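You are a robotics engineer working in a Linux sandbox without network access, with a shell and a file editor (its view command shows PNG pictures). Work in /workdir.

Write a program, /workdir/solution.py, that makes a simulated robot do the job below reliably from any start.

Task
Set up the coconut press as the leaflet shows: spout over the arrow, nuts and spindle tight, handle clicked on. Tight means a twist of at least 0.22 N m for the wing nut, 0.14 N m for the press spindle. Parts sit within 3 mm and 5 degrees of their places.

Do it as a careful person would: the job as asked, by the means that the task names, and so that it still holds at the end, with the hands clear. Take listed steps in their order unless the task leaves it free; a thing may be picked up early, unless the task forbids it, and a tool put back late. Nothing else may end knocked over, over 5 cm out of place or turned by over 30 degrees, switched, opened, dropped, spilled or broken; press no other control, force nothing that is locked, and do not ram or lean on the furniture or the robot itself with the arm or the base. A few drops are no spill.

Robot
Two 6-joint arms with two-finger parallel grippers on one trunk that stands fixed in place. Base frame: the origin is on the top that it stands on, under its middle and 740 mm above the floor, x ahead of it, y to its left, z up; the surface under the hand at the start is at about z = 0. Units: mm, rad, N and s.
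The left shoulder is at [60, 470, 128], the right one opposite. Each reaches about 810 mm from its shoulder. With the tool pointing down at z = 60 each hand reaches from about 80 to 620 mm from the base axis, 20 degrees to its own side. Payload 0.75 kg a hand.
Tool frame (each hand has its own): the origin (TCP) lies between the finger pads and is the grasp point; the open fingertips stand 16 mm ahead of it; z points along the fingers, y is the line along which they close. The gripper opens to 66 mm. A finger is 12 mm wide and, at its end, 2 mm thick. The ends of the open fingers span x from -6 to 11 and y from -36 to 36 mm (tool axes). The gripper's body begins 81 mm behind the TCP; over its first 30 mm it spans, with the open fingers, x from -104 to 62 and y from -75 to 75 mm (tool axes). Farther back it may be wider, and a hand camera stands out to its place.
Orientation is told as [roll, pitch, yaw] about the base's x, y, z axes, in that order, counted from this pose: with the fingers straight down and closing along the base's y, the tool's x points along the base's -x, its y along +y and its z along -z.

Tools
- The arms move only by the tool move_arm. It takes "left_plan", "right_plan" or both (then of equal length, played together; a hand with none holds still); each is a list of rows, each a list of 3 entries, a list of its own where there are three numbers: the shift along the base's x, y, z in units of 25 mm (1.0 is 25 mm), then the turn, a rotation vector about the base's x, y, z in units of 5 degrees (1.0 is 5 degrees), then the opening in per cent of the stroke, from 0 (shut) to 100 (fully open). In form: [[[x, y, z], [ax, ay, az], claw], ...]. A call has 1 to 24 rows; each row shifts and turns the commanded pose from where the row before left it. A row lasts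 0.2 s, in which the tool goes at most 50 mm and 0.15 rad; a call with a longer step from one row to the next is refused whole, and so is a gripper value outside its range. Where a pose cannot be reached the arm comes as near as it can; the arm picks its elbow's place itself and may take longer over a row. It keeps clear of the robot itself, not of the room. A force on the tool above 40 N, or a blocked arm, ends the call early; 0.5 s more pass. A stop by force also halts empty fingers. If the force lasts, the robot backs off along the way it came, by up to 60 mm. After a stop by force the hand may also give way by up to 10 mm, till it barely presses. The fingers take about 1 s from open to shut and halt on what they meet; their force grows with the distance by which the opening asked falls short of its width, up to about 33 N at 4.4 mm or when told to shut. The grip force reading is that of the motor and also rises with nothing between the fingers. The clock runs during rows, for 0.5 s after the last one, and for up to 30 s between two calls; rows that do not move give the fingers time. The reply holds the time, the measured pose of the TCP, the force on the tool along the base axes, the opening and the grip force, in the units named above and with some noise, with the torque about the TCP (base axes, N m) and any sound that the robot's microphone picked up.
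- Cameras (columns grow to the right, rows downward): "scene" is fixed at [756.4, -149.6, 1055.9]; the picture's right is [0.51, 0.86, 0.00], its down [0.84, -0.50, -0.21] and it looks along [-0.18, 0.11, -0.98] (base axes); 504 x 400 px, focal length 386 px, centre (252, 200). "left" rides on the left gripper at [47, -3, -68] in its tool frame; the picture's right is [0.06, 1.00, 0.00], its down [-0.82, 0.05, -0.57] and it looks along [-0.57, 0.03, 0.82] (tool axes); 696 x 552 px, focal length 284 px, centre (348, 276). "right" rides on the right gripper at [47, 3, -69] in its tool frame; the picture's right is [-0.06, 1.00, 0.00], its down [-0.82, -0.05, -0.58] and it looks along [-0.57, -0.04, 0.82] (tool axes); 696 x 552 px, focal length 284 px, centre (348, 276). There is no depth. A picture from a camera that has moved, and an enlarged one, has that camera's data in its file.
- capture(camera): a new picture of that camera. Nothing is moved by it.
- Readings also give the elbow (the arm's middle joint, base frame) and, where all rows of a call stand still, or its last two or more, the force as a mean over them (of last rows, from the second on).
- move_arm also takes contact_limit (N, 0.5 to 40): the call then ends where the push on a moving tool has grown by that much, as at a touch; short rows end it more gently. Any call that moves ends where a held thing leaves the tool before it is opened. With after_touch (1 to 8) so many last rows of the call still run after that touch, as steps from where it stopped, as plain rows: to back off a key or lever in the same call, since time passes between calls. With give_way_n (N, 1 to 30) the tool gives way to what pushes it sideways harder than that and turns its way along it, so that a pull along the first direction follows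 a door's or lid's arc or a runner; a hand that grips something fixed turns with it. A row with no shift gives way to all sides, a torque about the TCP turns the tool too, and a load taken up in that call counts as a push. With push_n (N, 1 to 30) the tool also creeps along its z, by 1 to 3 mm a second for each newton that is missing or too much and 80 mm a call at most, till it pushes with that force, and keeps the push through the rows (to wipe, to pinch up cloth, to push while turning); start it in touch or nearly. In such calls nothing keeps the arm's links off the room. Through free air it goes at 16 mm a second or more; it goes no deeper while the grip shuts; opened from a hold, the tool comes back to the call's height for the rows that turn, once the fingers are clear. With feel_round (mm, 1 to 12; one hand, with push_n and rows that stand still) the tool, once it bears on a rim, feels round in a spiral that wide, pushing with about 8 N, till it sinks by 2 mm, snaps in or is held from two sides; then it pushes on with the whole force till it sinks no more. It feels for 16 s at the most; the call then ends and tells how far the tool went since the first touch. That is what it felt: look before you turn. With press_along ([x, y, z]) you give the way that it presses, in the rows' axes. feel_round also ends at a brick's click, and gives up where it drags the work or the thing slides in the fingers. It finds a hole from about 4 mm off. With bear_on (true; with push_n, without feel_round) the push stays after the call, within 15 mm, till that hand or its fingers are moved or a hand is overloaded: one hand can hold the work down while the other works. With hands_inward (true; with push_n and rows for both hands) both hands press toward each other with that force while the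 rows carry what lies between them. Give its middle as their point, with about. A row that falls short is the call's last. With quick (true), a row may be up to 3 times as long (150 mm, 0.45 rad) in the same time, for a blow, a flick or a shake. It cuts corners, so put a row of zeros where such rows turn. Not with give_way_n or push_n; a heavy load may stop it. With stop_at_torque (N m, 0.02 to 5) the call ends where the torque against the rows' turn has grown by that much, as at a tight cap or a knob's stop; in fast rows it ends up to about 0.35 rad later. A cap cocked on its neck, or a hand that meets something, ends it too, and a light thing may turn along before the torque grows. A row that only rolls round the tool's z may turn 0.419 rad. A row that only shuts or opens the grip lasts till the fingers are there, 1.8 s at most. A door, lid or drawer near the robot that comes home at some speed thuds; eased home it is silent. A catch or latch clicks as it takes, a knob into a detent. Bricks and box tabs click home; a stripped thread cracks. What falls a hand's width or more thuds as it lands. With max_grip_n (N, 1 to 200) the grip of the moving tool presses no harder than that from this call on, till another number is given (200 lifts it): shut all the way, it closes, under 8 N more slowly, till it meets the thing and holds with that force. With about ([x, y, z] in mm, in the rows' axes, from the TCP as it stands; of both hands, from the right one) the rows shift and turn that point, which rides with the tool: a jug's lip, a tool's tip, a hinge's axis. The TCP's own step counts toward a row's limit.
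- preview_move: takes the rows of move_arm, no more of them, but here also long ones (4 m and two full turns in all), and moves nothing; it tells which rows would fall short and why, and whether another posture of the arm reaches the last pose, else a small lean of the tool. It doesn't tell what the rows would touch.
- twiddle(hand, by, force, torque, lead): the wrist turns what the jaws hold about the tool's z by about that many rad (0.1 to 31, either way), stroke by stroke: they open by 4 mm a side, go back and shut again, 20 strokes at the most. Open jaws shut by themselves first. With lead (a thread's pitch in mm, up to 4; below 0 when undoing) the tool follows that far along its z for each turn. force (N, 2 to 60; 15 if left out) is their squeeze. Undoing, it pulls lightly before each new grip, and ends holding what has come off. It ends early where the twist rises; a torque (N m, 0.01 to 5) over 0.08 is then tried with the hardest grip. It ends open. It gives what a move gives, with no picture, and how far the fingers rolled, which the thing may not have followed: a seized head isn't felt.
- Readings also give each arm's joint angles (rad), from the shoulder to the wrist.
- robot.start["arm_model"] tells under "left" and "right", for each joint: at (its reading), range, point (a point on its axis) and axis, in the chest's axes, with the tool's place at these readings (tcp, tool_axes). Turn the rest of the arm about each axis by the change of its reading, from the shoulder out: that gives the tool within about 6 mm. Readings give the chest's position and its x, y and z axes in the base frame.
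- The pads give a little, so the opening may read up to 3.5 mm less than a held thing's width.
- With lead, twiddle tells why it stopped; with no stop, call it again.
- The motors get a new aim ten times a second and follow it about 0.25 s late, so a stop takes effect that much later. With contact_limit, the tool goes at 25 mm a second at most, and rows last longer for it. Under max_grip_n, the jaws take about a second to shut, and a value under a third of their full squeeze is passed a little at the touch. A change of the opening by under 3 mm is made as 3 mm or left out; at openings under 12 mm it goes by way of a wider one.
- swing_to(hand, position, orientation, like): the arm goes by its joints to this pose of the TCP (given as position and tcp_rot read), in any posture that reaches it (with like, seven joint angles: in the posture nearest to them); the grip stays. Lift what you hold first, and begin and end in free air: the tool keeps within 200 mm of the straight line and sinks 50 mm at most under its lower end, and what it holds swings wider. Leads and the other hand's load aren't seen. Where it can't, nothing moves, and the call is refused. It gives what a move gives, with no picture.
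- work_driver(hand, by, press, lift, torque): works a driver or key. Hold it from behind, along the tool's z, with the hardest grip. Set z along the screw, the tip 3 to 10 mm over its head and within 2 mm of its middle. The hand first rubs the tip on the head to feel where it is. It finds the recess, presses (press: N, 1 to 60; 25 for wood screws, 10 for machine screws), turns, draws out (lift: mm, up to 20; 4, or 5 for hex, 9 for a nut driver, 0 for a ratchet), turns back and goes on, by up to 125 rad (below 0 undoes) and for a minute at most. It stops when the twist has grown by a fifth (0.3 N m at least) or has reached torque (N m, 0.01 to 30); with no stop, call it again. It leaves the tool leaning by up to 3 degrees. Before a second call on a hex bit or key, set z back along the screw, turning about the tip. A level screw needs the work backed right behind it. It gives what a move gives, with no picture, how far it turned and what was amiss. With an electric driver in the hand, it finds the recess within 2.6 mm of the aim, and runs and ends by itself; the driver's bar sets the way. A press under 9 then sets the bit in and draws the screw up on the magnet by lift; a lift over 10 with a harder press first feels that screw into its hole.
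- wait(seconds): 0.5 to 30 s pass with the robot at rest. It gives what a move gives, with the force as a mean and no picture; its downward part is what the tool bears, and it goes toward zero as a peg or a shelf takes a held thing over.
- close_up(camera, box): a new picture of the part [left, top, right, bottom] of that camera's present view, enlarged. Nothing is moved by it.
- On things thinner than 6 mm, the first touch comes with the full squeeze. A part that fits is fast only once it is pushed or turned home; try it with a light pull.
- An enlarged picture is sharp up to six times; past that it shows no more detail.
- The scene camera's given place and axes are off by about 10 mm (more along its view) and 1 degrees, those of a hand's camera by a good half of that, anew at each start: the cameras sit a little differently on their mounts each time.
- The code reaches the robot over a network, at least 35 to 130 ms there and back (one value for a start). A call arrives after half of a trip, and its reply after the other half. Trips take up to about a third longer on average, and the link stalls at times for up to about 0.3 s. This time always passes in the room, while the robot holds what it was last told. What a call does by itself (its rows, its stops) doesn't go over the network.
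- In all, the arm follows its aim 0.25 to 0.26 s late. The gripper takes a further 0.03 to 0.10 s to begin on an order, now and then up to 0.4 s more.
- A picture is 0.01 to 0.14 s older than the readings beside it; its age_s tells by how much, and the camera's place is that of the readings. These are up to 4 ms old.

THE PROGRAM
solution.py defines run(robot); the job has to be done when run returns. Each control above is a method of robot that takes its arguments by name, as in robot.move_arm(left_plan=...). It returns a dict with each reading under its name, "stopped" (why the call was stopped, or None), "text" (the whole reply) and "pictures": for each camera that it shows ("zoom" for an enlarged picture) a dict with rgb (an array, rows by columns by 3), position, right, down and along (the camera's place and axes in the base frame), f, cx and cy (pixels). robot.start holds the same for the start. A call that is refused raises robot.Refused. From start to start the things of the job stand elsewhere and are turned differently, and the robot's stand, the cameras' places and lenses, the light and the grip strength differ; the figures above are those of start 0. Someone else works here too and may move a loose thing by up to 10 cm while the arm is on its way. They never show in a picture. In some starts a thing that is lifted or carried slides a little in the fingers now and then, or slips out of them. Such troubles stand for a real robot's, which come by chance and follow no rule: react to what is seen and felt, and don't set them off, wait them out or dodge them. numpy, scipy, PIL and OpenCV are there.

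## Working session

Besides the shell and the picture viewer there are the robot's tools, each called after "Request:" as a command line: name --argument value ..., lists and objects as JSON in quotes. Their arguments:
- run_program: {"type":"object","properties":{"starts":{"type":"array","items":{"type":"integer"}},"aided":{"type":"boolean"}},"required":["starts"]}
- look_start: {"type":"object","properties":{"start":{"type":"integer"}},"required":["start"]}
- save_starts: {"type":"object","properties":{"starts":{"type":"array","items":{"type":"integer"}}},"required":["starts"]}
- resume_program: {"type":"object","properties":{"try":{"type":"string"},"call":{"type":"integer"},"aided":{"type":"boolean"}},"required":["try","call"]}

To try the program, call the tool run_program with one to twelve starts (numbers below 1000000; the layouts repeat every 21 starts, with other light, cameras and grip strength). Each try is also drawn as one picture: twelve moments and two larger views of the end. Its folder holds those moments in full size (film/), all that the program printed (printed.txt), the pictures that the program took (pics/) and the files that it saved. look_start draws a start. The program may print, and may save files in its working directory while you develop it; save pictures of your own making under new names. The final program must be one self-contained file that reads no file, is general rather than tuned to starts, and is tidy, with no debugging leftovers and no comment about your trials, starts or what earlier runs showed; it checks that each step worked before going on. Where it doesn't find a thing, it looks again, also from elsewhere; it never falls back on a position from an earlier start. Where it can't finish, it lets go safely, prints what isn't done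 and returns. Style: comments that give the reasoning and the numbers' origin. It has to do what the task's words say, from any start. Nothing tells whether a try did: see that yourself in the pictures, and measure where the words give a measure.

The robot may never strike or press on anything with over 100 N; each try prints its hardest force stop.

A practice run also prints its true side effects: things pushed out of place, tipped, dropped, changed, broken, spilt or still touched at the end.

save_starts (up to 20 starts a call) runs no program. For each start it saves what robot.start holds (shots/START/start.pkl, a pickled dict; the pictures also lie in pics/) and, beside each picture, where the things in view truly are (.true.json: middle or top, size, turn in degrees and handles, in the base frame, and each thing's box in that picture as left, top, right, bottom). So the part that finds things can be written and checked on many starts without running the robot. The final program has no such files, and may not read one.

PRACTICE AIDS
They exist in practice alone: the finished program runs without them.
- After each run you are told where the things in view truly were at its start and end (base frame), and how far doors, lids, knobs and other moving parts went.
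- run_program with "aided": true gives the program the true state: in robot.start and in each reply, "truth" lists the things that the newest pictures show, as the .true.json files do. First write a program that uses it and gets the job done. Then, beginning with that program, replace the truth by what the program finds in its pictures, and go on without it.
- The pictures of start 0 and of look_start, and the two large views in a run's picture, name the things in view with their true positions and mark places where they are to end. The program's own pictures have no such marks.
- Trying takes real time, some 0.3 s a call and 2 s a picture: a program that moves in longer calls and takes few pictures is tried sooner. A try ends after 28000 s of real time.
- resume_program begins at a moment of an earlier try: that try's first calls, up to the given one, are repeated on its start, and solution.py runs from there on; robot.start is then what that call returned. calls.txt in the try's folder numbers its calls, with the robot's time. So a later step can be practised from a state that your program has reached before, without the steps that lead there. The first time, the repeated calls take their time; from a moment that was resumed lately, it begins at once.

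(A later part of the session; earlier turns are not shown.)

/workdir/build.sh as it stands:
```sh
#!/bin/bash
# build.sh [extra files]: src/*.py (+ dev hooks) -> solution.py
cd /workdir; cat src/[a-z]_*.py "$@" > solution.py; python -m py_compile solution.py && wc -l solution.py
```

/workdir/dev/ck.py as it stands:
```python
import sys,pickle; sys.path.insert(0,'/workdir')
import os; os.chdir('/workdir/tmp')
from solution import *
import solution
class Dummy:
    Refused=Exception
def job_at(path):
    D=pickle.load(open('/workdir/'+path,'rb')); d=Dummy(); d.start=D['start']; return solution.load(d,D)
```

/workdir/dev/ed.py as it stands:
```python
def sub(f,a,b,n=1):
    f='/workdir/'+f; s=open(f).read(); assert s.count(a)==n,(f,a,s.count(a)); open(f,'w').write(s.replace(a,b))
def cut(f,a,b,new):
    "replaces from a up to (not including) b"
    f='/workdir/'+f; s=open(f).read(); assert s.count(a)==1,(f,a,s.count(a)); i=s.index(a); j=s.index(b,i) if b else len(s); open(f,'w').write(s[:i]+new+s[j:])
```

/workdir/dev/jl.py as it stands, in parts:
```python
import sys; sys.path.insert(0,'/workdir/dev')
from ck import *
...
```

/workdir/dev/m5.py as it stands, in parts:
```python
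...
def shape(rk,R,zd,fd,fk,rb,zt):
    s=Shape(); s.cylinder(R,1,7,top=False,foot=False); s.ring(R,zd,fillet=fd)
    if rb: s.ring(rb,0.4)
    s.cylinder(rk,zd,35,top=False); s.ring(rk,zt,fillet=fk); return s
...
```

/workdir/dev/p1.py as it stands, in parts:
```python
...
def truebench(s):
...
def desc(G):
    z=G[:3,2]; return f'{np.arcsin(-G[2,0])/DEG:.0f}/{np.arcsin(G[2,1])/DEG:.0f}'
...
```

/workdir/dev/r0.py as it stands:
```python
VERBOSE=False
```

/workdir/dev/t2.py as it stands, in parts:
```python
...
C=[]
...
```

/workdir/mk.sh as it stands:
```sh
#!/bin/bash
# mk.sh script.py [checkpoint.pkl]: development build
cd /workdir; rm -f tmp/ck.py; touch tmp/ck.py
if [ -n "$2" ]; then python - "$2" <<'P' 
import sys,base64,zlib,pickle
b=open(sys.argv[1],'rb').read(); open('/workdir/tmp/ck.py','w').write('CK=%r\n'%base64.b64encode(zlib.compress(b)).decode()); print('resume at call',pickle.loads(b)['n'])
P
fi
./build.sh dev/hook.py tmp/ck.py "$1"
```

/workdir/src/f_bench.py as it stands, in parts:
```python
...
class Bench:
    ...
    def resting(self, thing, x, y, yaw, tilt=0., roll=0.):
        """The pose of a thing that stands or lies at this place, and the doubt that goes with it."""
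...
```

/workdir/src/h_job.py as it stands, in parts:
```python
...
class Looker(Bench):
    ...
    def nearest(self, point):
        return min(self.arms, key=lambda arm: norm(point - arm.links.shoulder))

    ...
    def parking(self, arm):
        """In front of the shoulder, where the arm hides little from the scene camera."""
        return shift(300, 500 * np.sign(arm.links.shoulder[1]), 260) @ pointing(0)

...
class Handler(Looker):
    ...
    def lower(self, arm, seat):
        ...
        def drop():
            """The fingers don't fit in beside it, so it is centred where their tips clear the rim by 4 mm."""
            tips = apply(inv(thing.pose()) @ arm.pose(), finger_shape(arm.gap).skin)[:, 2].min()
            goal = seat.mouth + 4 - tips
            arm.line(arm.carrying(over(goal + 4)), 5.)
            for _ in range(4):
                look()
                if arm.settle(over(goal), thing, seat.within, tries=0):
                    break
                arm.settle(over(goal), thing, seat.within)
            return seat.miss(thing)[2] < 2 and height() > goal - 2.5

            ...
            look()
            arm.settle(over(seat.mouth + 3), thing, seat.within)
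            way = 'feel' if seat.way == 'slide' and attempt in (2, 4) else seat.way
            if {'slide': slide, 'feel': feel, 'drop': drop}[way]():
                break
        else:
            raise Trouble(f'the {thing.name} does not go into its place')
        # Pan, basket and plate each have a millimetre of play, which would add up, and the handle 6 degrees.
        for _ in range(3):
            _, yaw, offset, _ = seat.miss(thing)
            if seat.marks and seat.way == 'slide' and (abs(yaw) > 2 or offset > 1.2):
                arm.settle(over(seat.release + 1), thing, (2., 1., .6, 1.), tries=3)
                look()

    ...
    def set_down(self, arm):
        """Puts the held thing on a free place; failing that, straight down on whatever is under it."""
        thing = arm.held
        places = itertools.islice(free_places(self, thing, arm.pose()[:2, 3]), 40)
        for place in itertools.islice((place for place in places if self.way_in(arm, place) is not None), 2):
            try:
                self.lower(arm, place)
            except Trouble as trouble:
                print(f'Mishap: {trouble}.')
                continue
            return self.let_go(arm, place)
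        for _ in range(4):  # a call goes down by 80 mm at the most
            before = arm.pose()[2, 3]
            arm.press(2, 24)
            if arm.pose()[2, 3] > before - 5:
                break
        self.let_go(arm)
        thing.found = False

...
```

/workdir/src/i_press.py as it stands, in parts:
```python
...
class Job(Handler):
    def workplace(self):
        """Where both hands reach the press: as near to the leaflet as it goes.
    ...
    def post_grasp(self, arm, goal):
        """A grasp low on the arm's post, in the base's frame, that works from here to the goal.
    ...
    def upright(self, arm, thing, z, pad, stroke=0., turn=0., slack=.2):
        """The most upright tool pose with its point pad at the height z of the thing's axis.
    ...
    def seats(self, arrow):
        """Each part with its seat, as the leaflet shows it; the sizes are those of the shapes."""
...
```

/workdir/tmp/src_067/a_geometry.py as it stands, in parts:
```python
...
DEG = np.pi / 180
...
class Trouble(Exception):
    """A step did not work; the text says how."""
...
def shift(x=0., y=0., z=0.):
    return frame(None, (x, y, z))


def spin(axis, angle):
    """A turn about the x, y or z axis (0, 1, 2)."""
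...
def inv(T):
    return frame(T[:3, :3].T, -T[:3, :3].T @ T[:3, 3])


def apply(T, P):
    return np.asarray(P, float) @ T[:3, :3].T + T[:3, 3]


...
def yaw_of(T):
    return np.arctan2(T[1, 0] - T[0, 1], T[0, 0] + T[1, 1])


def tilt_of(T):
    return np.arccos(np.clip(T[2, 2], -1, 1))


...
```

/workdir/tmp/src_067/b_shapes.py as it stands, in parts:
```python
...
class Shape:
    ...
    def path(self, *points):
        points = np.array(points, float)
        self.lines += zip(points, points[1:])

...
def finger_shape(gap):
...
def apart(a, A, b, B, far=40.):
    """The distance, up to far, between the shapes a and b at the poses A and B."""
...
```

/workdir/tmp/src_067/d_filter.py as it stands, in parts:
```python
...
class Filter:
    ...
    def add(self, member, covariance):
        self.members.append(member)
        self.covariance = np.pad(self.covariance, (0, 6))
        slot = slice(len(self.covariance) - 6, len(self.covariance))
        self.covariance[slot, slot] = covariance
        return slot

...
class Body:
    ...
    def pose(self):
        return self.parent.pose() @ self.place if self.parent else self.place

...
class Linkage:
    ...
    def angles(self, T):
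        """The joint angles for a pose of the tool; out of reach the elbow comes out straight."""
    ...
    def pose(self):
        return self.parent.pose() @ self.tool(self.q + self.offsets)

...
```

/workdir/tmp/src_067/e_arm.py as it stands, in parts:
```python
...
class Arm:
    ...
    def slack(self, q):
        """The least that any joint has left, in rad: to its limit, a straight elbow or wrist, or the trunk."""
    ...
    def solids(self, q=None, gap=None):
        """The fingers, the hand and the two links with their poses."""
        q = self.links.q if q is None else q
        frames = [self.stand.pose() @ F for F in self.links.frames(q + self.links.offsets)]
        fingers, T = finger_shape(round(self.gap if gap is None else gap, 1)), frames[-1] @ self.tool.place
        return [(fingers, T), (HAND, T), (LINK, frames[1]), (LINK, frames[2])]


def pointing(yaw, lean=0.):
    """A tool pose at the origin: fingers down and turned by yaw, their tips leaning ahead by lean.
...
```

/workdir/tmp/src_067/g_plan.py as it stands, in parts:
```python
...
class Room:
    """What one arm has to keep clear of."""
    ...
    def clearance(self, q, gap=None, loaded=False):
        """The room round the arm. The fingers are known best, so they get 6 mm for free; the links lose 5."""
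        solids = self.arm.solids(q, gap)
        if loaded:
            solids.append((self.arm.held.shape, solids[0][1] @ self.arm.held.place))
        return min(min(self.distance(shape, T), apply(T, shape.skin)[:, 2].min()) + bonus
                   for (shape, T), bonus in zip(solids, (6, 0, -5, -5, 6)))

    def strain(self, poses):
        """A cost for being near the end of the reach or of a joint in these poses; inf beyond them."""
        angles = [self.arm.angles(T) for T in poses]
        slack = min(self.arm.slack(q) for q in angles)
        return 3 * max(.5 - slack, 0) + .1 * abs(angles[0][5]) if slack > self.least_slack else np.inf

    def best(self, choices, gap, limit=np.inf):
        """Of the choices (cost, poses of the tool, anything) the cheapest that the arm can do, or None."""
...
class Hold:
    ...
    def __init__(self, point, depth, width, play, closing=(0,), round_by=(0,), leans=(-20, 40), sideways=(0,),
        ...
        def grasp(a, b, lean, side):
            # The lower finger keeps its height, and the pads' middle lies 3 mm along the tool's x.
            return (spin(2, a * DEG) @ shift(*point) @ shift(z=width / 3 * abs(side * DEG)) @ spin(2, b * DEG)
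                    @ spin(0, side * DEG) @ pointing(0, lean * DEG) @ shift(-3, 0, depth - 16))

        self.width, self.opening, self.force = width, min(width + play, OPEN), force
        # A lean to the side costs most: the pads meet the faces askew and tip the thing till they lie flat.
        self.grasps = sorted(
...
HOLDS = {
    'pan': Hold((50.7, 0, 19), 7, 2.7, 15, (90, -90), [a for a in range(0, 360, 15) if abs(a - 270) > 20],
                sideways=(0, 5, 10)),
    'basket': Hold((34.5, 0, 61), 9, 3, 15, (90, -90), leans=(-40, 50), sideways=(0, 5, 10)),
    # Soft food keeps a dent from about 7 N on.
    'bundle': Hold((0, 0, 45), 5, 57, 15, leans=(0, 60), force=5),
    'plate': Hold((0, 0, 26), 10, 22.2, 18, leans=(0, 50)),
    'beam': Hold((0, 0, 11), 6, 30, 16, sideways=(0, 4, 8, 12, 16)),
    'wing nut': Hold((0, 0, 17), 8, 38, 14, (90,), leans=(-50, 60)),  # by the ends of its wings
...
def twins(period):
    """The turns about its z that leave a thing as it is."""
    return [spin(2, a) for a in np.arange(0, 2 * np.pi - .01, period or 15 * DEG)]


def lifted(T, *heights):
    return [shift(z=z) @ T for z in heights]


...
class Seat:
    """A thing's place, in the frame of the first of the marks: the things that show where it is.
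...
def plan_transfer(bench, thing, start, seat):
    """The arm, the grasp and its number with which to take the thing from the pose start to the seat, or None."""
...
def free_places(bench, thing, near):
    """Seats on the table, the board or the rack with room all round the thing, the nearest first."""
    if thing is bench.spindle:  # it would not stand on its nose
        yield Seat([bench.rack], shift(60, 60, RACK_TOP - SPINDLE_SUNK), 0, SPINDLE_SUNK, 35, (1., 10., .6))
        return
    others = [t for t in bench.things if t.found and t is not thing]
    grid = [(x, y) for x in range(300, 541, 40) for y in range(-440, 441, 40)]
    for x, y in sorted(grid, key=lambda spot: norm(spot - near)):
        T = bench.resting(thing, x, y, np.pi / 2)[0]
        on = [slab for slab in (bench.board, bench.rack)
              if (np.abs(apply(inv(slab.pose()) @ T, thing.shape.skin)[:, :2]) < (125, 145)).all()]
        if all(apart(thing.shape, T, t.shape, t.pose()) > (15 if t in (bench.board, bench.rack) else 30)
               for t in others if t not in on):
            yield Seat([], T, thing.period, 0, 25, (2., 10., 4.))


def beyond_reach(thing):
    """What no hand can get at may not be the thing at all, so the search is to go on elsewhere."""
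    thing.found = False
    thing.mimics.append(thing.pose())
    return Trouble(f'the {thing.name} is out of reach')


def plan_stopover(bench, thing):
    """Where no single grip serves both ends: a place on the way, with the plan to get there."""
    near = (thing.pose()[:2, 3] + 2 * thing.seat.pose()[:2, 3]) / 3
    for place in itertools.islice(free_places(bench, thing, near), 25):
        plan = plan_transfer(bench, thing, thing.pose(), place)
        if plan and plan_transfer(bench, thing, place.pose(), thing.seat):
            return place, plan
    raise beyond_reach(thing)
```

```bash
cd /workdir; head -24 runs/070_start1002/printed.txt | cut -c1-170; cat dev/p1.py | head -40; cat > dev/p4.py <<'E'
from ck import *
import time
j=job_at('runs/070_start1002/ck_0prep.pkl'); t=j.pan; hold=HOLDS['pan']; seat=t.seat
print(t.pose()[:3,3],yaw_of(t.pose())/DEG,seat.pose()[:3,3],[a.stand.pose()[:3,3] for a in j.arms],[a.links.offsets/DEG for a in j.arms])
for arm in j.arms:
    here,there=Room(j,arm,alone=True),Room(j,arm,{t:None},alone=True); A={};B={}
    for cost,taken,carried in hold.grasps:
        a=round(np.arctan2(taken[1,3],taken[0,3])/DEG/15)*15%360
        lean=round(np.arctan2(-taken[2,0],-taken[2,2])/DEG)
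        if here.best([(0,lifted(t.pose()@taken,0,20),0)],hold.opening): A.setdefault(a,set()).add(lean)
        if np.allclose(taken,carried):
            P=lifted(seat.pose()@carried,0,150); s=min(arm.slack(arm.angles(T)) for T in P)
            if s>.05: B.setdefault(a,[]).append((lean,round(s,2),round(min(there.clearance(arm.angles(T),12.7) for T in P))))
    print(arm.side,'take',{a:sorted(v) for a,v in sorted(A.items())})
    for a,v in sorted(B.items()): print('  put',a,[(l,float(s),c) for l,s,c in v if c>0])
E
cd dev; python p4.py
```

```text
   [15] left sees base 0.69 n325 moved [1.3 2.3 0.4] [-7.4 -2.2  1.5] err [-4.7 -0.2 -0. ] yaw -0.1 tilt 0.0/0
   [19] left sees base 0.70 n298 moved [-0.1  0.5  0.3] [ 0.  -3.8  3.2] err [-3.  -0.1 -0. ] yaw -0.3 tilt 0.0/0
   [29] right sees base 0.64 n292 moved [-1.   1.1 -1.7] [ -5.  -11.9 -12.6] err [-4.7 -1.4 -0. ] yaw -0.3 tilt 0.0/0
   [34] right sees base 0.78 n285 moved [-0.2 -0.4  0.3] [6.6 0.2 5.2] err [-5.6 -2.  -0. ] yaw -0.3 tilt 0.0/0
   [39] right sees base 0.72 n320 moved [-1.1  0.1 -0.3] [ 2.1 -5.1  3.5] err [-5.1 -1.5 -0. ] yaw -0.2 tilt 0.0/0
[42] fetch_base
   [50] left sees base 0.62 n466 moved [-0.1 -0.1  0.3] [-0.1  1.3  1. ] err [-5.5 -1.9 -0. ] yaw -0.2 tilt 0.0/0
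   [53] right sees base 0.72 n347 moved [0.3 0.9 0.2] [3.4 2.2 0.5] err [-4.3 -0.6 -0. ] yaw -0.1 tilt 0.0/0
   [75] left sees base 0.63 n494 moved [-0.  -0.  -1.4] [12.5 -1.3  0.6] err [-5.4 -4.5  0. ] yaw -0.1 tilt 0.0/0
   base at [375.6  31.9   0. ]  err [-5.4 -4.1  0. ] yaw -0.0 tilt 0.0/0
   [83] view of base by scene
arrow 0.0
== 0prep done at call 83, sim 195s real 342s
   [84] view of pan by scene
   spout seen n 34 score 0.57  err [-5.5 -3.5  0. ] yaw -0.4 tilt 0.0/0 tilt 0.0 yaw 160.7 off 320.0 h -8.0 xy [-178.  -265.9]
Mishap: the pan is out of reach.
[84] recover
[86] find pan
   search pan False [ 631.9 -160.1   10. ] 
   [92] right sees pan 0.79 n348 moved [ 0.   0.3 -0.5] [-1.2 -1.4  1.2] err [-5.6 -3.1  0. ] yaw -0.5 tilt 0.0/0
   found [ 631.8 -159.6   10. ]  err [-5.6 -3.1  0. ] yaw -0.5 tilt 0.0/0
   [95] view of pan by scene
   spout seen n 34 score 0.57  err [-5.5 -3.1  0. ] yaw -0.5 tilt 0.0/0 tilt 0.0 yaw 160.6 off 319.9 h -8.0 xy [-178.1 -265.8]
Mishap: the pan is out of reach.
import json
from s1 import *
def truebench(s):
    st=pickle.load(open(f'../shots/{s}/start.pkl','rb')); r=R(); r.start=st; b=Job(r); TT={}
    for f in ('scene','left','right'):
        for x in json.load(open(f'../shots/{s}/pics/000_{f}.true.json'))['things']:
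            l=TT.setdefault(x['name'],[])
            if not any(norm(np.subtract(x['centre'],y['centre']))<3 for y in l): l.append(x)
    for t in b.things:
        l=TT.get(NAMES[t.name]); k=1 if t is b.nuts[1] else 0
        if not l or len(l)<=k: continue
        x=l[k]; t.place=shift(*x['centre'])@spin(2,x['yaw']*DEG)@shift(*-np.array(OFF[t.name])); t.found=True
    if not b.rack.found: b.rack.place=b.beam.pose()@shift(20,100,-29); b.rack.found=True
    if not b.board.found: b.board.place=shift(530,-235 if s!=2 else -275,0)@spin(2,np.pi/2); b.board.found=True
    for t,o in((b.nuts[0],(-85,-20,29)),(b.nuts[1],(-10,-20,29)),(b.spindle,(60,60,5)),(b.handle,(-50,80,29))): t.place=b.rack.pose()@shift(*o); t.found=True
    for a,y in zip(b.arms,(500,-500)): a.links.q=a.angles(shift(300,y,260)@pointing(0))
    return b
def desc(G):
    z=G[:3,2]; return f'{np.arcsin(-G[2,0])/DEG:.0f}/{np.arcsin(G[2,1])/DEG:.0f}'
if __name__=='__main__':
  for s in [int(a) for a in sys.argv[1:]] or range(20):
    b=truebench(s); t0=time.time(); B=b.workplace()
    room=min(apart(b.base.shape,between(b.base.pose(),B,k/10),t.shape,t.pose()) for k in range(11) for t in b.things if t is not b.base)
    out=f'{s} P0 {B[:2,3].round()} room {room:.0f}'
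    for a in b.arms:
        try: G=b.post_grasp(a,B); out+=f' z{G[2,3]:.0f}^{desc(G)}'
        except Trouble as e: out+=' NOPOST'
    b.base.place=B
    for t,seat in b.seats(0):
        t.seat=seat; t1=time.time(); p=plan_transfer(b,t,t.pose(),seat); out+=f' | {t.name[:4]} '
        if not p:
            try:
                place,p=plan_stopover(b,t); out+=f'{p[0].side[0]}{desc(p[1])}>{place.pose()[:3,3].round()}{time.time()-t1:.0f}s>'; t.place=place.pose(); p=plan_transfer(b,t,t.pose(),seat)
            except Trouble: pass
        out+=(f'{p[0].side[0]}{desc(p[1])}' if p else 'NONE'); t.place=seat.pose()
        if seat.thread or t is b.handle:
            a=b.nearest(t.pose()[:3,3]); th=seat.thread
            T=b.upright(a,t,th.lock[0],(3,0,8),2.,th.lock[1]) if th else b.upright(a,t,20,(4,0,16)); out+=f' {a.side[0]}^{180-tilt_of(T)/DEG:.0f}'
    print(out,round(time.time()-t0),flush=True)
[ 632.1 -160.1   10. ] -111.94068986086295 [376.  32.  18.] [array([-3. , -2.1,  2.6]), array([ 0.1, -5.6,  0.6])] [array([-0.8,  0.2,  0.2,  2.1,  0. ,  0.5]), array([-0.7, -0.4,  0. ,  2.6,  1.5, -1.5])]
left take {}
  put 0 [(40, 0.39, 4)]
  put 15 [(30, 0.48, 3)]
  put 30 [(30, 0.47, 8)]
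  put 45 [(20, 0.48, 3), (30, 0.43, 1)]
  put 60 [(-10, 0.42, 6), (20, 0.31, 3)]
  put 75 [(0, 0.51, 10), (0, 0.52, 2), (10, 0.69, 12), (10, 0.33, 2), (-10, 0.31, 4)]
  put 90 [(0, 0.43, 13), (0, 0.48, 13), (10, 0.68, 12), (-10, 0.57, 11), (20, 0.59, 3)]
  put 105 [(0, 0.31, 2), (0, 0.24, 9), (10, 0.62, 2), (-10, 0.27, 6), (20, 0.53, 1)]
  put 120 [(20, 0.51, 1)]
  put 135 [(20, 0.56, 3)]
  put 150 [(30, 0.42, 7)]
  put 165 [(30, 0.47, 3)]
  put 180 []
  put 195 []
  put 240 [(40, 0.09, 4)]
  put 300 []
  put 315 []
  put 330 []
  put 345 []
right take {0: [-20, -10, 10, 20, 30, 40], 15: [-20, -10, 10, 20, 30, 40], 30: [-20, 20, 30, 40], 45: [20, 30, 40], 60: [30, 40], 75: [30, 40], 195: [30, 40], 210: [30, 40], 225: [30, 40], 240: [20, 30, 40], 300: [-20, -10, 0, 10, 20, 30, 40], 315: [-20, -10, 0, 10, 20, 30, 40], 330: [-20, -10, 0, 10, 20, 30], 345: [-20, -10, 0, 10, 20, 30, 40]}
  put 15 []
  put 30 []
  put 45 [(30, 0.43, 1)]
  put 60 [(20, 0.24, 3)]
  put 75 [(20, 0.39, 1)]
  put 90 [(-10, 0.06, 8), (20, 0.45, 3)]
  put 105 [(10, 0.07, 12)]
  put 120 []
  put 135 []
  put 165 []
  put 180 []
  put 195 []
  put 210 []
  put 225 []
  put 240 []
```

```bash
cd /workdir && cat > dev/p5.py <<'E'
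from ck import *
import time
j=job_at('runs/070_start1002/ck_0prep.pkl'); t=j.pan; seat=t.seat
others=[x for x in j.things if x is not t]
t0=time.time()
print('cols x 300..620; per cell yaws 90,180,270,0: . no room, - neither, 1 first, 2 second, # both')
for y in range(160,-241,-40):
    row=''
    for x in range(300,621,40):
        for yaw in (90,180,270,0):
            T=j.resting(t,x,y,yaw*DEG)[0]
            on=[s for s in (j.board,j.rack) if (np.abs(apply(inv(s.pose())@T,t.shape.skin)[:,:2])<(125,145)).all()]
            if not all(apart(t.shape,T,o.shape,o.pose())>(15 if o in(j.board,j.rack) else 30) for o in others if o not in on): row+='.'; continue
            a=plan_transfer(j,t,t.pose(),Seat([],T,t.period,0,25,(2.,10.,4.))); b=plan_transfer(j,t,T,seat)
            row+='-12#'[bool(a)+2*bool(b)]
        row+=' '
    print(f'{y:5d}',row)
print(time.time()-t0)
E
cd dev; python p5.py; grep -h -A3 "take pan" ../runs/06[679]*/printed.txt ../runs/070*/printed.txt | grep -E "take pan|free place" | sed -E 's/\[[0-9]+\] //; s/ at .*//' | sort | uniq -c | sort -rn | head -20
```

```text
cols x 300..620; per cell yaws 90,180,270,0: . no room, - neither, 1 first, 2 second, # both
  160 .... .... .... .... .... .... .... .... .... 
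  120 .... .... .... .... .... .... 2..2 2.-2 2.-- 
   80 .... .... .... .... .... .... 2-.2 2--2 2--- 
   40 .... .... .... .... .... .... 2-.2 2--- ---- 
    0 .... .... .... .... .... .... 21.1 -11- ---- 
  -40 .... .... .... .... .... .... -1.. -11. -11. 
  -80 .... .... .... .... .... .... .... .... .... 
 -120 .... .... .... .... .... .... .... .... .... 
 -160 .... .... .... .... .... .... .... .... .... 
 -200 .... .... .... .... .... .... .... -..1 ..11 
 -240 .... .... .... .... .... .... .... 11.. .11. 
64.83601903915405
     29 take pan right lean 10/0
      5 take pan right lean 30/0
      5 take pan right lean 10/10
      4 take pan right lean 20/0
      4 take pan right lean 10/-5
      3 take pan right lean 10/5
      3 take pan right lean 10/-10
      3    to free place [540. -40.   0.]
      2 take pan right lean 0/0
      2 take pan right lean -10/-5
      2    to free place [ 340. -440.    0.]
      2    to free place [ 300. -400.    0.]
      1 take pan right lean 30/-5
      1 take pan right lean -10/-10
      1    to free place [ 460. -160.   10.]
```

```bash
cd /workdir && for f in runs/0[4-7]*/printed.txt; do grep -B3 -A14 "is not where it was\.$" $f | grep -E "\] take |   found" | sed -E 's/ err.*//; s/ +/ /g; s/\[[0-9]+\] take//; s/(left|right) lean [^ ]+//' | tr '\n' ' '; grep -q "is not where it was\.$" $f && echo; done | cut -c1-130; cat dev/s1.py | head -12; cat > dev/mc.py <<'E'
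"Monte-Carlo planning check: mc.py seed rounds [moved]"
from p1 import *
import collections
rng=np.random.default_rng(int(sys.argv[1])); C=collections.Counter(); moved=len(sys.argv)>3
for rep in range(int(sys.argv[2])):
  for s in range(20):
    b=truebench(s)
    for a in b.arms:
        a.stand.place=shift(*rng.normal(0,3,3)); a.links.offsets=rng.normal(0,1,6)*np.array([.7,.6,.6,2.5,1.5,1.5])*DEG
        a.links.q=a.angles(b.parking(a))
    B=b.workplace()
    for a in b.arms:
        try: moved or b.post_grasp(a,B)
        except Trouble as e: print(s,'NOPOST',a.side,flush=True); C['nopost']+=1
    b.base.place=shift(*rng.normal((0,3),(4,4)))@B@spin(2,rng.normal(0,1.3)*DEG)
    for t,seat in b.seats(0): t.seat=seat
    for t,seat in b.seats(0):
        if moved and t is not b.spindle:
            for _ in range(50):
                r,a=rng.uniform(30,100),rng.uniform(0,7); p=t.pose()[:2,3]+r*np.array([np.cos(a),np.sin(a)])
                T=b.resting(t,*p,yaw_of(t.pose())+rng.uniform(-.4,.4))[0]
                if abs(T[2,3]-t.pose()[2,3])<2 and all(apart(t.shape,shift(z=3)@T,o.shape,o.pose())>(1 if o in(b.rack,b.board) else 25) for o in b.things if o is not t and o.found): t.place=T; break
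        at=t.pose(); hops=0; t0=time.time()
        try:
            while not plan_transfer(b,t,t.pose(),seat):
                place,p=plan_stopover(b,t); t.place=shift(*rng.normal(0,1.5,2))@place.pose()@spin(2,rng.normal(0,1)*DEG); hops+=1
                if hops>4: raise Trouble('hops')
            t.place=seat.pose()
            if seat.thread or t is b.handle:
                a=b.nearest(t.pose()[:3,3]); th=seat.thread
                T=b.upright(a,t,th.lock[0],(3,0,8),2.,th.lock[1]) if th else b.upright(a,t,20,(4,0,16))
                if 180-tilt_of(T)/DEG>12: print(s,t.name,'lean',round(180-tilt_of(T)/DEG),b.base.pose()[:2,3].round())
        except Trouble as e:
            hops='FAIL'; print(s,e,at[:3,3].round(),round(yaw_of(at)/DEG),'base',b.base.pose()[:2,3].round(),f'{time.time()-t0:.0f}s',flush=True)
        t.place=seat.pose(); t.found=True; C[t.name,hops]+=1
print(sorted((k,v) for k,v in ((str(k),v) for k,v in C.items()) if ', 0)' not in k))
E
cd dev; export OMP_NUM_THREADS=1 OPENBLAS_NUM_THREADS=1; (time timeout 570 python mc.py 1 3 > ../tmp/mc1.txt) 2>&1 | grep real & timeout 570 python mc.py 2 2 m > ../tmp/mc2.txt; wait; cat ../tmp/mc1.txt; echo; cat ../tmp/mc2.txt
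```

```text
 wing nut  at [543.9 249.1 29. ]  found [635.1 249. 29. ]   wing nut  at [635.1 249. 29. ] 
 basket  at [ 463.9 -295.6 10. ]  found [ 432.1 -211.2 10. ]   basket  at [ 432.1 -211.2 10. ]  bundle  at [ 349.3 -302.6 7.1] 
 plate  at [ 525.4 -305.3 10. ]  found [ 603.6 -306.8 10. ]   plate  at [ 603.6 -306.8 10. ]  beam  at [656.6 326.4 29. ] 
 beam  at [651.8 314.2 29. ]  found [618.7 372.3 29. ]   beam  at [618.7 372.3 29. ] 
 handle  at [459.7 287.9 29. ]  found [452.6 364. 29. ]   handle  at [452.6 364. 29. ] 
 plate  at [ 632.2 -346.7 10. ]  found [ 636.6 -296.2 10. ]   plate  at [ 636.6 -296.2 10. ]  beam  at [628.9 313. 29. ] 
 found [ 458.5 -190.8 10. ]   bundle  at [ 458.5 -190.8 10. ]  found [ 452.7 -247.8 10. ]   bundle  at [ 452.7 -247.8 10. ] 
 plate  at [ 618. -356.4 10. ]  found [ 593.7 -292.5 10. ]   plate  at [ 593.7 -292.5 10. ]  beam  at [663.2 324.1 29. ] 
 bundle  at [ 644. -298. 10.]  found [ 640. -212.9 10. ]   bundle  at [ 640. -212.9 10. ] 
 pan  at [ 635.8 -194.5 10. ]  found [ 576.4 -185.1 10. ]   pan  at [ 576.4 -185.1 10. ]  basket  at [ 416.7 -352.9 10. ] 
 basket  at [ 518. -338.6 10. ]  found [ 534.2 -264.3 10. ]   basket  at [ 534.2 -264.3 10. ] 
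 basket  at [ 367.6 -358.8 7.9]  found [ 272.6 -366.6 -0. ]   basket  at [ 272.6 -366.6 -0. ]  basket  at [540.1 -40.1 -0. ] 
 handle  at [449.7 286.7 29. ]  found [537.9 273.4 29. ]   handle  at [537.9 273.4 29. ] 
 handle  at [478.4 279. 29. ]  found [541.2 257.8 29. ]   handle  at [541.2 257.8 29. ] 
 plate  at [ 625.1 -322.7 10. ]  found [ 586.9 -250.7 10. ]   plate  at [ 586.9 -250.7 10. ]  beam  at [654.5 338.7 29. ] 
 basket  at [ 519. -332.4 10. ]  found [ 539.4 -282.6 10. ]   basket  at [ 539.4 -282.6 10. ]  found [ 584.3 -212.6 10. ]   basket
 pan  at [ 604.7 -177.7 10. ]  found [ 536.2 -208.4 10. ]   pan  at [ 536.2 -208.3 10. ] 
 wing nut  at [573.6 328.5 29. ]  found [528.9 260.2 29. ]   wing nut  at [528.9 260.2 29. ] 
 wing nut  at [579.9 260.3 29. ]  found [528.9 341.7 29. ]   wing nut  at [528.9 341.7 29. ] 
 bundle  at [ 639.1 -303.6 10. ]  found [ 514.7 -340.8 10. ]   bundle  at [ 514.7 -340.8 10. ] 
 basket  at [ 461.1 -302.8 10. ]  found [ 497.4 -259.3 10. ]   basket  at [ 497.4 -259.3 10. ] 
 handle  at [478.9 298.3 29. ]  found [566.4 298.2 29. ]   handle  at [566.4 298.2 29. ] 
from off import *
NAMES=dict(base='coconut press base',leaflet='coconut press leaflet',board='press parts board',rack='press parts rack',pan='drip pan',basket='pierced basket',plate='pressing plate',bundle='grated coconut bundle',beam='cross beam',handle='red press handle',spindle='press spindle'); NAMES['wing nut']='wing nut'
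OFF=dict(pan=(0,-14.5,13),leaflet=(0,96.5,133),base=(0,0,80),board=(0,0,5),rack=(0,0,14.5),basket=(0,0,35),plate=(0,0,18),bundle=(0,0,27.5),beam=(0,0,12),handle=(0,0,8),spindle=(0,0,44)); OFF['wing nut']=(0,0,11)
def err(thing,TT):
    c=apply(thing.pose(),OFF[thing.name]); l=TT.get(NAMES[thing.name])
    if not l: return None
    t=min(l,key=lambda t:norm(c-t['centre']))
    return np.r_[c-t['centre'],wrap(yaw_of(thing.pose())-t['yaw']*DEG,thing.period)/DEG if thing.period else 0,tilt_of(thing.pose())/DEG-t['tilt']]
class R: pass
def setq(b,p):
    for a in b.arms: a.take_pose(a.links.tool(p['q'][a.side])); a.gap=p['gap'][a.side]
if __name__=='__main__':
real	9m30.014s
3 handle lean 13 [390. -17.]
3 handle lean 13 [387. -16.]
15 the pan is out of reach [ 637. -156.   10.] -112 base [379.  28.] 15s

0 the bundle is out of reach [681.   4.   0.] 159 base [363.  23.] 3s
3 the beam is out of reach [678. 225.  29.] 80 base [386. -16.] 2s
10 the pan is out of reach [ 631. -113.   10.] -83 base [379.  34.] 13s
11 the beam is out of reach [677. 226.  29.] 77 base [373.  20.] 2s
13 the beam is out of reach [701. 311.  29.] 72 base [363.  23.] 2s
15 the pan is out of reach [ 602. -186.   10.] -121 base [381.  34.] 14s
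15 the beam is out of reach [683. 308.  29.] 77 base [381.  34.] 2s
4 the beam is out of reach [690. 271.  29.] 71 base [367.  30.] 2s
8 the bundle is out of reach [673.   4.   0.] 136 base [346.  34.] 3s
17 the beam is out of reach [698. 373.  29.] 107 base [385.  33.] 2s
[("('basket', 1)", 2), ("('beam', 'FAIL')", 6), ("('bundle', 'FAIL')", 2), ("('bundle', 1)", 1), ("('pan', 'FAIL')", 2), ("('pan', 1)", 21), ("('wing nut', 1)", 1)]
```

```bash
cd /workdir && cat > tmp/e.py <<'E'
import sys; sys.path.insert(0,'/workdir/dev')
from ed import *
sub('src/g_plan.py','''    grid = [(x, y) for x in range(300, 541, 40) for y in range(-440, 441, 40)]
    for x, y in sorted(grid, key=lambda spot: norm(spot - near)):
        T = bench.resting(thing, x, y, np.pi / 2)[0]
''','''    grid = sorted(itertools.product(range(300, 581, 40), range(-440, 441, 40)), key=lambda spot: norm(spot - near))
    # Between the posts only a few grips on the pan have room, so it may have to be turned to offer one.
    yaws = range(90, 450, 30 if thing is bench.pan else 360)
    for (x, y), yaw in itertools.product(grid, yaws):
        T = bench.resting(thing, x, y, yaw * DEG)[0]
''')
sub('src/g_plan.py',"for place in itertools.islice(free_places(bench, thing, near), 25):","for place in free_places(bench, thing, near):")
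sub('src/g_plan.py',"sideways=(0, 4, 8, 12, 16))","sideways=range(0, 29, 4))")
sub('src/g_plan.py',"leans=(0, 60), force=5)","leans=(0, 75), force=5)")
sub('src/h_job.py',"places = itertools.islice(free_places(self, thing, arm.pose()[:2, 3]), 40)","places = free_places(self, thing, arm.pose()[:2, 3])")
E
python tmp/e.py; ./mk.sh dev/r0.py
sed -i 's/^    for t,seat in b.seats(0):$/    for t,seat in b.seats(0)[:int(os.environ.get("N",9))]:/; s/^import collections/import collections,os/; s/^  for s in range(20):/  for s in eval(os.environ.get("S","range(20)")):/; s/try: moved or b.post_grasp/try: moved or "N" in os.environ or b.post_grasp/' dev/mc.py
cd dev; export OMP_NUM_THREADS=1 OPENBLAS_NUM_THREADS=1; N=1 S="(15,10,17,3)" timeout 570 python mc.py 1 10 > ../tmp/mc1.txt & timeout 570 python mc.py 2 2 m > ../tmp/mc2.txt; wait; cat ../tmp/mc1.txt; echo; cat ../tmp/mc2.txt
```

```text
2349 solution.py
15 the pan is out of reach [ 637. -156.   10.] -112 base [385.  29.] 220s
15 the pan is out of reach [ 637. -156.   10.] -112 base [391.  28.] 178s

0 the bundle is out of reach [681.   4.   0.] 159 base [363.  23.] 7s
3 the beam is out of reach [678. 225.  29.] 80 base [386. -16.] 5s
11 the beam is out of reach [677. 226.  29.] 77 base [373.  20.] 4s
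13 the beam is out of reach [701. 311.  29.] 72 base [363.  23.] 6s
15 the pan is out of reach [ 602. -186.   10.] -121 base [381.  34.] 225s
15 the beam is out of reach [683. 308.  29.] 77 base [381.  34.] 4s
4 the beam is out of reach [690. 271.  29.] 71 base [367.  30.] 5s
8 the bundle is out of reach [673.   4.   0.] 136 base [346.  34.] 8s
```

```bash
cd /workdir && cat > tmp/e.py <<'E'
import sys; sys.path.insert(0,'/workdir/dev')
from ed import *
cut('src/g_plan.py','def plan_stopover',None,'''def plan_stopover(bench, thing):
    """Where no single grip serves both ends: a place on the way, with the plan to get there.

    If none offers a grip for all the rest of the way, the nearest is taken, and a second one follows.
    """
    near, stops = (thing.pose()[:2, 3] + 2 * thing.seat.pose()[:2, 3]) / 3, []
    for place in itertools.islice(free_places(bench, thing, near), 60):
        plan = plan_transfer(bench, thing, thing.pose(), place)
        if plan:
            stops.append((place, plan))
            if plan_transfer(bench, thing, place.pose(), thing.seat):
                return stops[-1]
    if not stops:
        raise beyond_reach(thing)
    return stops[0]

''')
sub('src/g_plan.py',"range(300, 581, 40)","range(300, 561, 20)")
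sub('src/g_plan.py',"(15 if t in (bench.board, bench.rack) else 30)","(15 if t in (bench.base, bench.board, bench.rack) else 30)")
sub('src/h_job.py','''        for _ in range(3):
            plan = plan_transfer''','''        for _ in range(4):
            plan = plan_transfer''')
E
python tmp/e.py; ./mk.sh dev/r0.py; sed -n '/^def beam_shape/,/^def /p;/^def slab_shape/,/^def /p' src/b_shapes.py; cat > dev/p6.py <<'E'
from p1 import *
b=truebench(3); b.base.place=b.workplace()
for t,seat in b.seats(0): t.seat=seat
for t,arm,pts in((b.beam,b.left,[(647,223),(657,190),(657,150),(678,225)]),(b.bundle,b.right,[(640,0),(660,0),(680,0),(700,0)])):
  hold=HOLDS[t.name]
  for p in pts:
    t.place=shift(*p,29 if t is b.beam else 0)@spin(2,np.pi/2); here=Room(b,arm,alone=True); ok=[];rm=[]
    for c,taken,car in hold.grasps:
        for S in twins(t.period):
            P=lifted(t.pose()@S@taken,0,20)
            if here.strain(P)<np.inf: rm.append(round(here.clearance(arm.angles(P[0]),hold.opening))); ok.append(desc(taken)+':'+str(rm[-1]))
    print(t.name,p,round(norm(t.pose()[:2,3]-arm.links.shoulder[:2])),len(ok),max(rm,default=0),ok[::1+len(ok)//10])
  print('free',[tuple(p.pose()[:3,3].round().astype(int).tolist()) for p in itertools.islice(free_places(b,t,np.array([450,100])),8)])
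E
cd dev; export OMP_NUM_THREADS=1 OPENBLAS_NUM_THREADS=1; N=1 S="(15,15,10,17,3)" timeout 500 python mc.py 1 12 > ../tmp/mc1.txt & python p6.py; wait; cat ../tmp/mc1.txt
```

```text
2355 solution.py
def beam_shape():
    s = Shape()
    s.block((-88, -15, 0), (88, 15, BEAM_HIGH))
    s.cylinder(14, BEAM_HIGH, 24, bore=8.4)
    for x in (-POST_X, POST_X):
        s.ring(4.4, BEAM_HIGH, x=x)
    return s


def nut_shape():
def slab_shape(height):
    """The board and the rack."""
    s = Shape()
    s.block((-130, -150, 0), (130, 150, height))
    return s


def leaflet_shape():
beam (647, 223) 637 79 7 ['40/4:7', '24/12:6', '14/16:6', '5/-20:6', '14/20:5', '5/-24:5', '37/20:4', '0/28:5', '9/-28:4', '-13/-28:4']
beam (657, 190) 659 47 6 ['34/12:5', '-19/-16:6', '-9/-20:5', '28/20:4', '9/24:4', '-14/-24:5', '4/-28:4', '32/24:3', '18/28:3', '30/28:3']
beam (657, 150) 677 26 5 ['33/16:5', '28/20:4', '37/20:4', '-14/-24:5', '-18/-24:4', '9/28:4', '-9/-28:4', '22/28:3', '30/28:3']
beam (678, 225) 665 38 5 ['29/16:5', '19/20:5', '5/24:5', '9/24:4', '18/24:4', '0/28:5', '-18/-24:4', '36/24:3', '-13/-28:4', '30/28:3']
free [(500, 0, 0), (520, 0, 0), (540, 0, 0), (500, -40, 0), (560, 0, 0), (520, -40, 0), (540, -40, 0), (560, -40, 0)]
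bundle (640, 0) 747 10 11 ['50/0:11', '55/0:11', '65/0:-23', '70/0:-26', '75/0:-32']
bundle (660, 0) 762 0 0 []
bundle (680, 0) 778 0 0 []
bundle (700, 0) 794 0 0 []
free [(520, 40, 0), (540, 40, 0), (500, 0, 0), (520, 0, 0), (560, 40, 0), (540, 0, 0), (500, -40, 0), (560, 0, 0)]
```

```bash
cd /workdir && cat > tmp/e.py <<'E'
import sys; sys.path.insert(0,'/workdir/dev')
from ed import *
sub('src/g_plan.py',"leans=(0, 75), force=5)","leans=(0, 60), force=5)")
sub('src/g_plan.py',"sideways=range(0, 29, 4))","sideways=(0, 4, 8, 12, 16, 20))")
sub('src/g_plan.py','''            # The lower finger keeps its height, and the pads' middle lies 3 mm along the tool's x.
            return (spin(2, a * DEG) @ shift(*point) @ shift(z=width / 3 * abs(side * DEG)) @ spin(2, b * DEG)
                    @ spin(0, side * DEG) @ pointing(0, lean * DEG) @ shift(-3, 0, depth - 16))
''','''            # The lower finger keeps its height, and the pads' middle lies 3 mm along the tool's x.
            T = (spin(2, a * DEG) @ shift(*point) @ shift(z=width / 3 * abs(side * DEG)) @ spin(2, b * DEG)
                 @ spin(0, side * DEG) @ pointing(0, lean * DEG) @ shift(-3, 0, depth - 16))
            tips = apply(T, finger_shape(self.opening).skin)[:, 2].min()
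            return shift(z=max(1.8 - tips, 0)) @ T  # clear of what the thing stands on
''')
E
python tmp/e.py; ./mk.sh dev/r0.py; grep -B1 -A3 "def finger_shape" src/b_shapes.py
sed -i 's/^        t.place=seat.pose(); t.found=True; C\[t.name,hops\]+=1/&\n        if hops not in(0,1,"FAIL"): print(s,t.name,"hops",hops,f"{time.time()-t0:.0f}s",flush=True)/' dev/mc.py
cd dev; export OMP_NUM_THREADS=1 OPENBLAS_NUM_THREADS=1; (N=1 S="(15,15,10,17,3)" python mc.py 1 8 > ../tmp/mc1.txt; python mc.py 3 2 > ../tmp/mc3.txt) & python mc.py 2 4 m > ../tmp/mc2.txt; wait; for k in 1 2 3; do cat ../tmp/mc$k.txt; echo; done
```

```text
2357 solution.py
@functools.cache
def finger_shape(gap):
    s = Shape()
    y = gap / 2 - .3
    for side in (1, -1):
Still running in the background as job /tmp/bash_jobs.1000/0593c9831653 (pid 12337).
```

```bash
cd /workdir; for k in 1 2 3; do cat tmp/mc$k.txt; echo; done
```

```text
15 pan hops 2 41s
15 pan hops 2 46s
15 pan hops 2 43s
[("('pan', 1)", 24), ("('pan', 2)", 3)]

0 the bundle is out of reach [681.   4.   0.] 159 base [363.  23.] 6s
3 the beam is out of reach [678. 225.  29.] 80 base [386. -16.] 4s
11 the beam is out of reach [677. 226.  29.] 77 base [373.  20.] 5s
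13 the beam is out of reach [701. 311.  29.] 72 base [363.  23.] 6s
4 the beam is out of reach [690. 271.  29.] 71 base [367.  30.] 5s
8 the bundle is out of reach [673.   4.   0.] 136 base [346.  34.] 7s
11 pan hops 3 13s
15 pan hops 2 39s
1 the beam is out of reach [702. 242.  29.] 73 base [356.  36.] 6s
11 pan hops 2 18s
[("('basket', 1)", 2), ("('beam', 'FAIL')", 5), ("('bundle', 'FAIL')", 2), ("('bundle', 1)", 3), ("('pan', 1)", 43), ("('pan', 2)", 2), ("('pan', 3)", 1), ("('wing nut', 1)", 1)]

3 handle lean 13 [393. -21.]
15 pan hops 2 51s
[("('bundle', 1)", 4), ("('pan', 1)", 16), ("('pan', 2)", 1)]
```

```bash
cd /workdir; cat > dev/p6.py <<'E'
from p1 import *
b=truebench(3); b.base.place=b.workplace()
for t,seat in b.seats(0): t.seat=seat
for t in (b.pan,b.basket,b.bundle,b.plate): t.place=t.seat.pose()
t,arm=b.beam,b.left; hold=HOLDS[t.name]
for p in [(647,223),(657,190),(657,150),(678,225)]:
    t.place=shift(*p,29)@spin(2,np.pi/2); here=Room(b,arm,alone=True); ok=[]
    for c,taken,car in hold.grasps:
        for S in twins(t.period):
            P=lifted(t.pose()@S@taken,0,20)
            if here.strain(P)<np.inf:
                f=arm.solids(arm.angles(P[0]),hold.opening)[0]
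                ok.append(f'{desc(taken)}:{here.clearance(arm.angles(P[0]),hold.opening):.1f}({apart(*f,t.shape,t.pose()):.1f},{apart(*f,b.rack.shape,b.rack.pose()):.1f})')
    pl=plan_transfer(b,t,t.pose(),t.seat)
    print(p,len(ok),ok[::1+len(ok)//6],pl and desc(pl[1]))
E
cd dev; python p6.py
```

```text
(647, 223) 41 ['40/4:7.3(6.3,1.3)', '-15/-12:7.3(5.0,1.3)', '10/16:7.3(3.8,1.3)', '0/-20:7.3(3.7,1.3)', '-5/20:7.3(3.7,1.3)', '-14/-20:7.3(4.0,1.3)'] 30/8
(657, 190) 18 ['34/12:7.3(5.3,1.3)', '29/16:7.3(4.6,1.3)', '38/16:7.3(4.5,1.3)', '-14/-20:7.3(4.0,1.3)', '33/20:7.3(3.5,1.3)'] 34/12
(657, 150) 6 ['33/16:7.3(4.5,1.3)', '23/20:7.3(3.6,1.3)', '33/20:7.3(3.5,1.3)'] 33/16
(678, 225) 11 ['29/16:7.3(4.6,1.3)', '38/16:7.3(4.5,1.3)', '19/20:7.3(3.7,1.3)', '23/20:7.3(3.6,1.3)', '-19/-20:7.3(3.9,1.3)', '37/20:7.3(3.5,1.3)'] 29/16
```

```bash
cd /workdir; awk 'length>120' src/*.py; ./mk.sh dev/r0.py
```

```text
2357 solution.py
```

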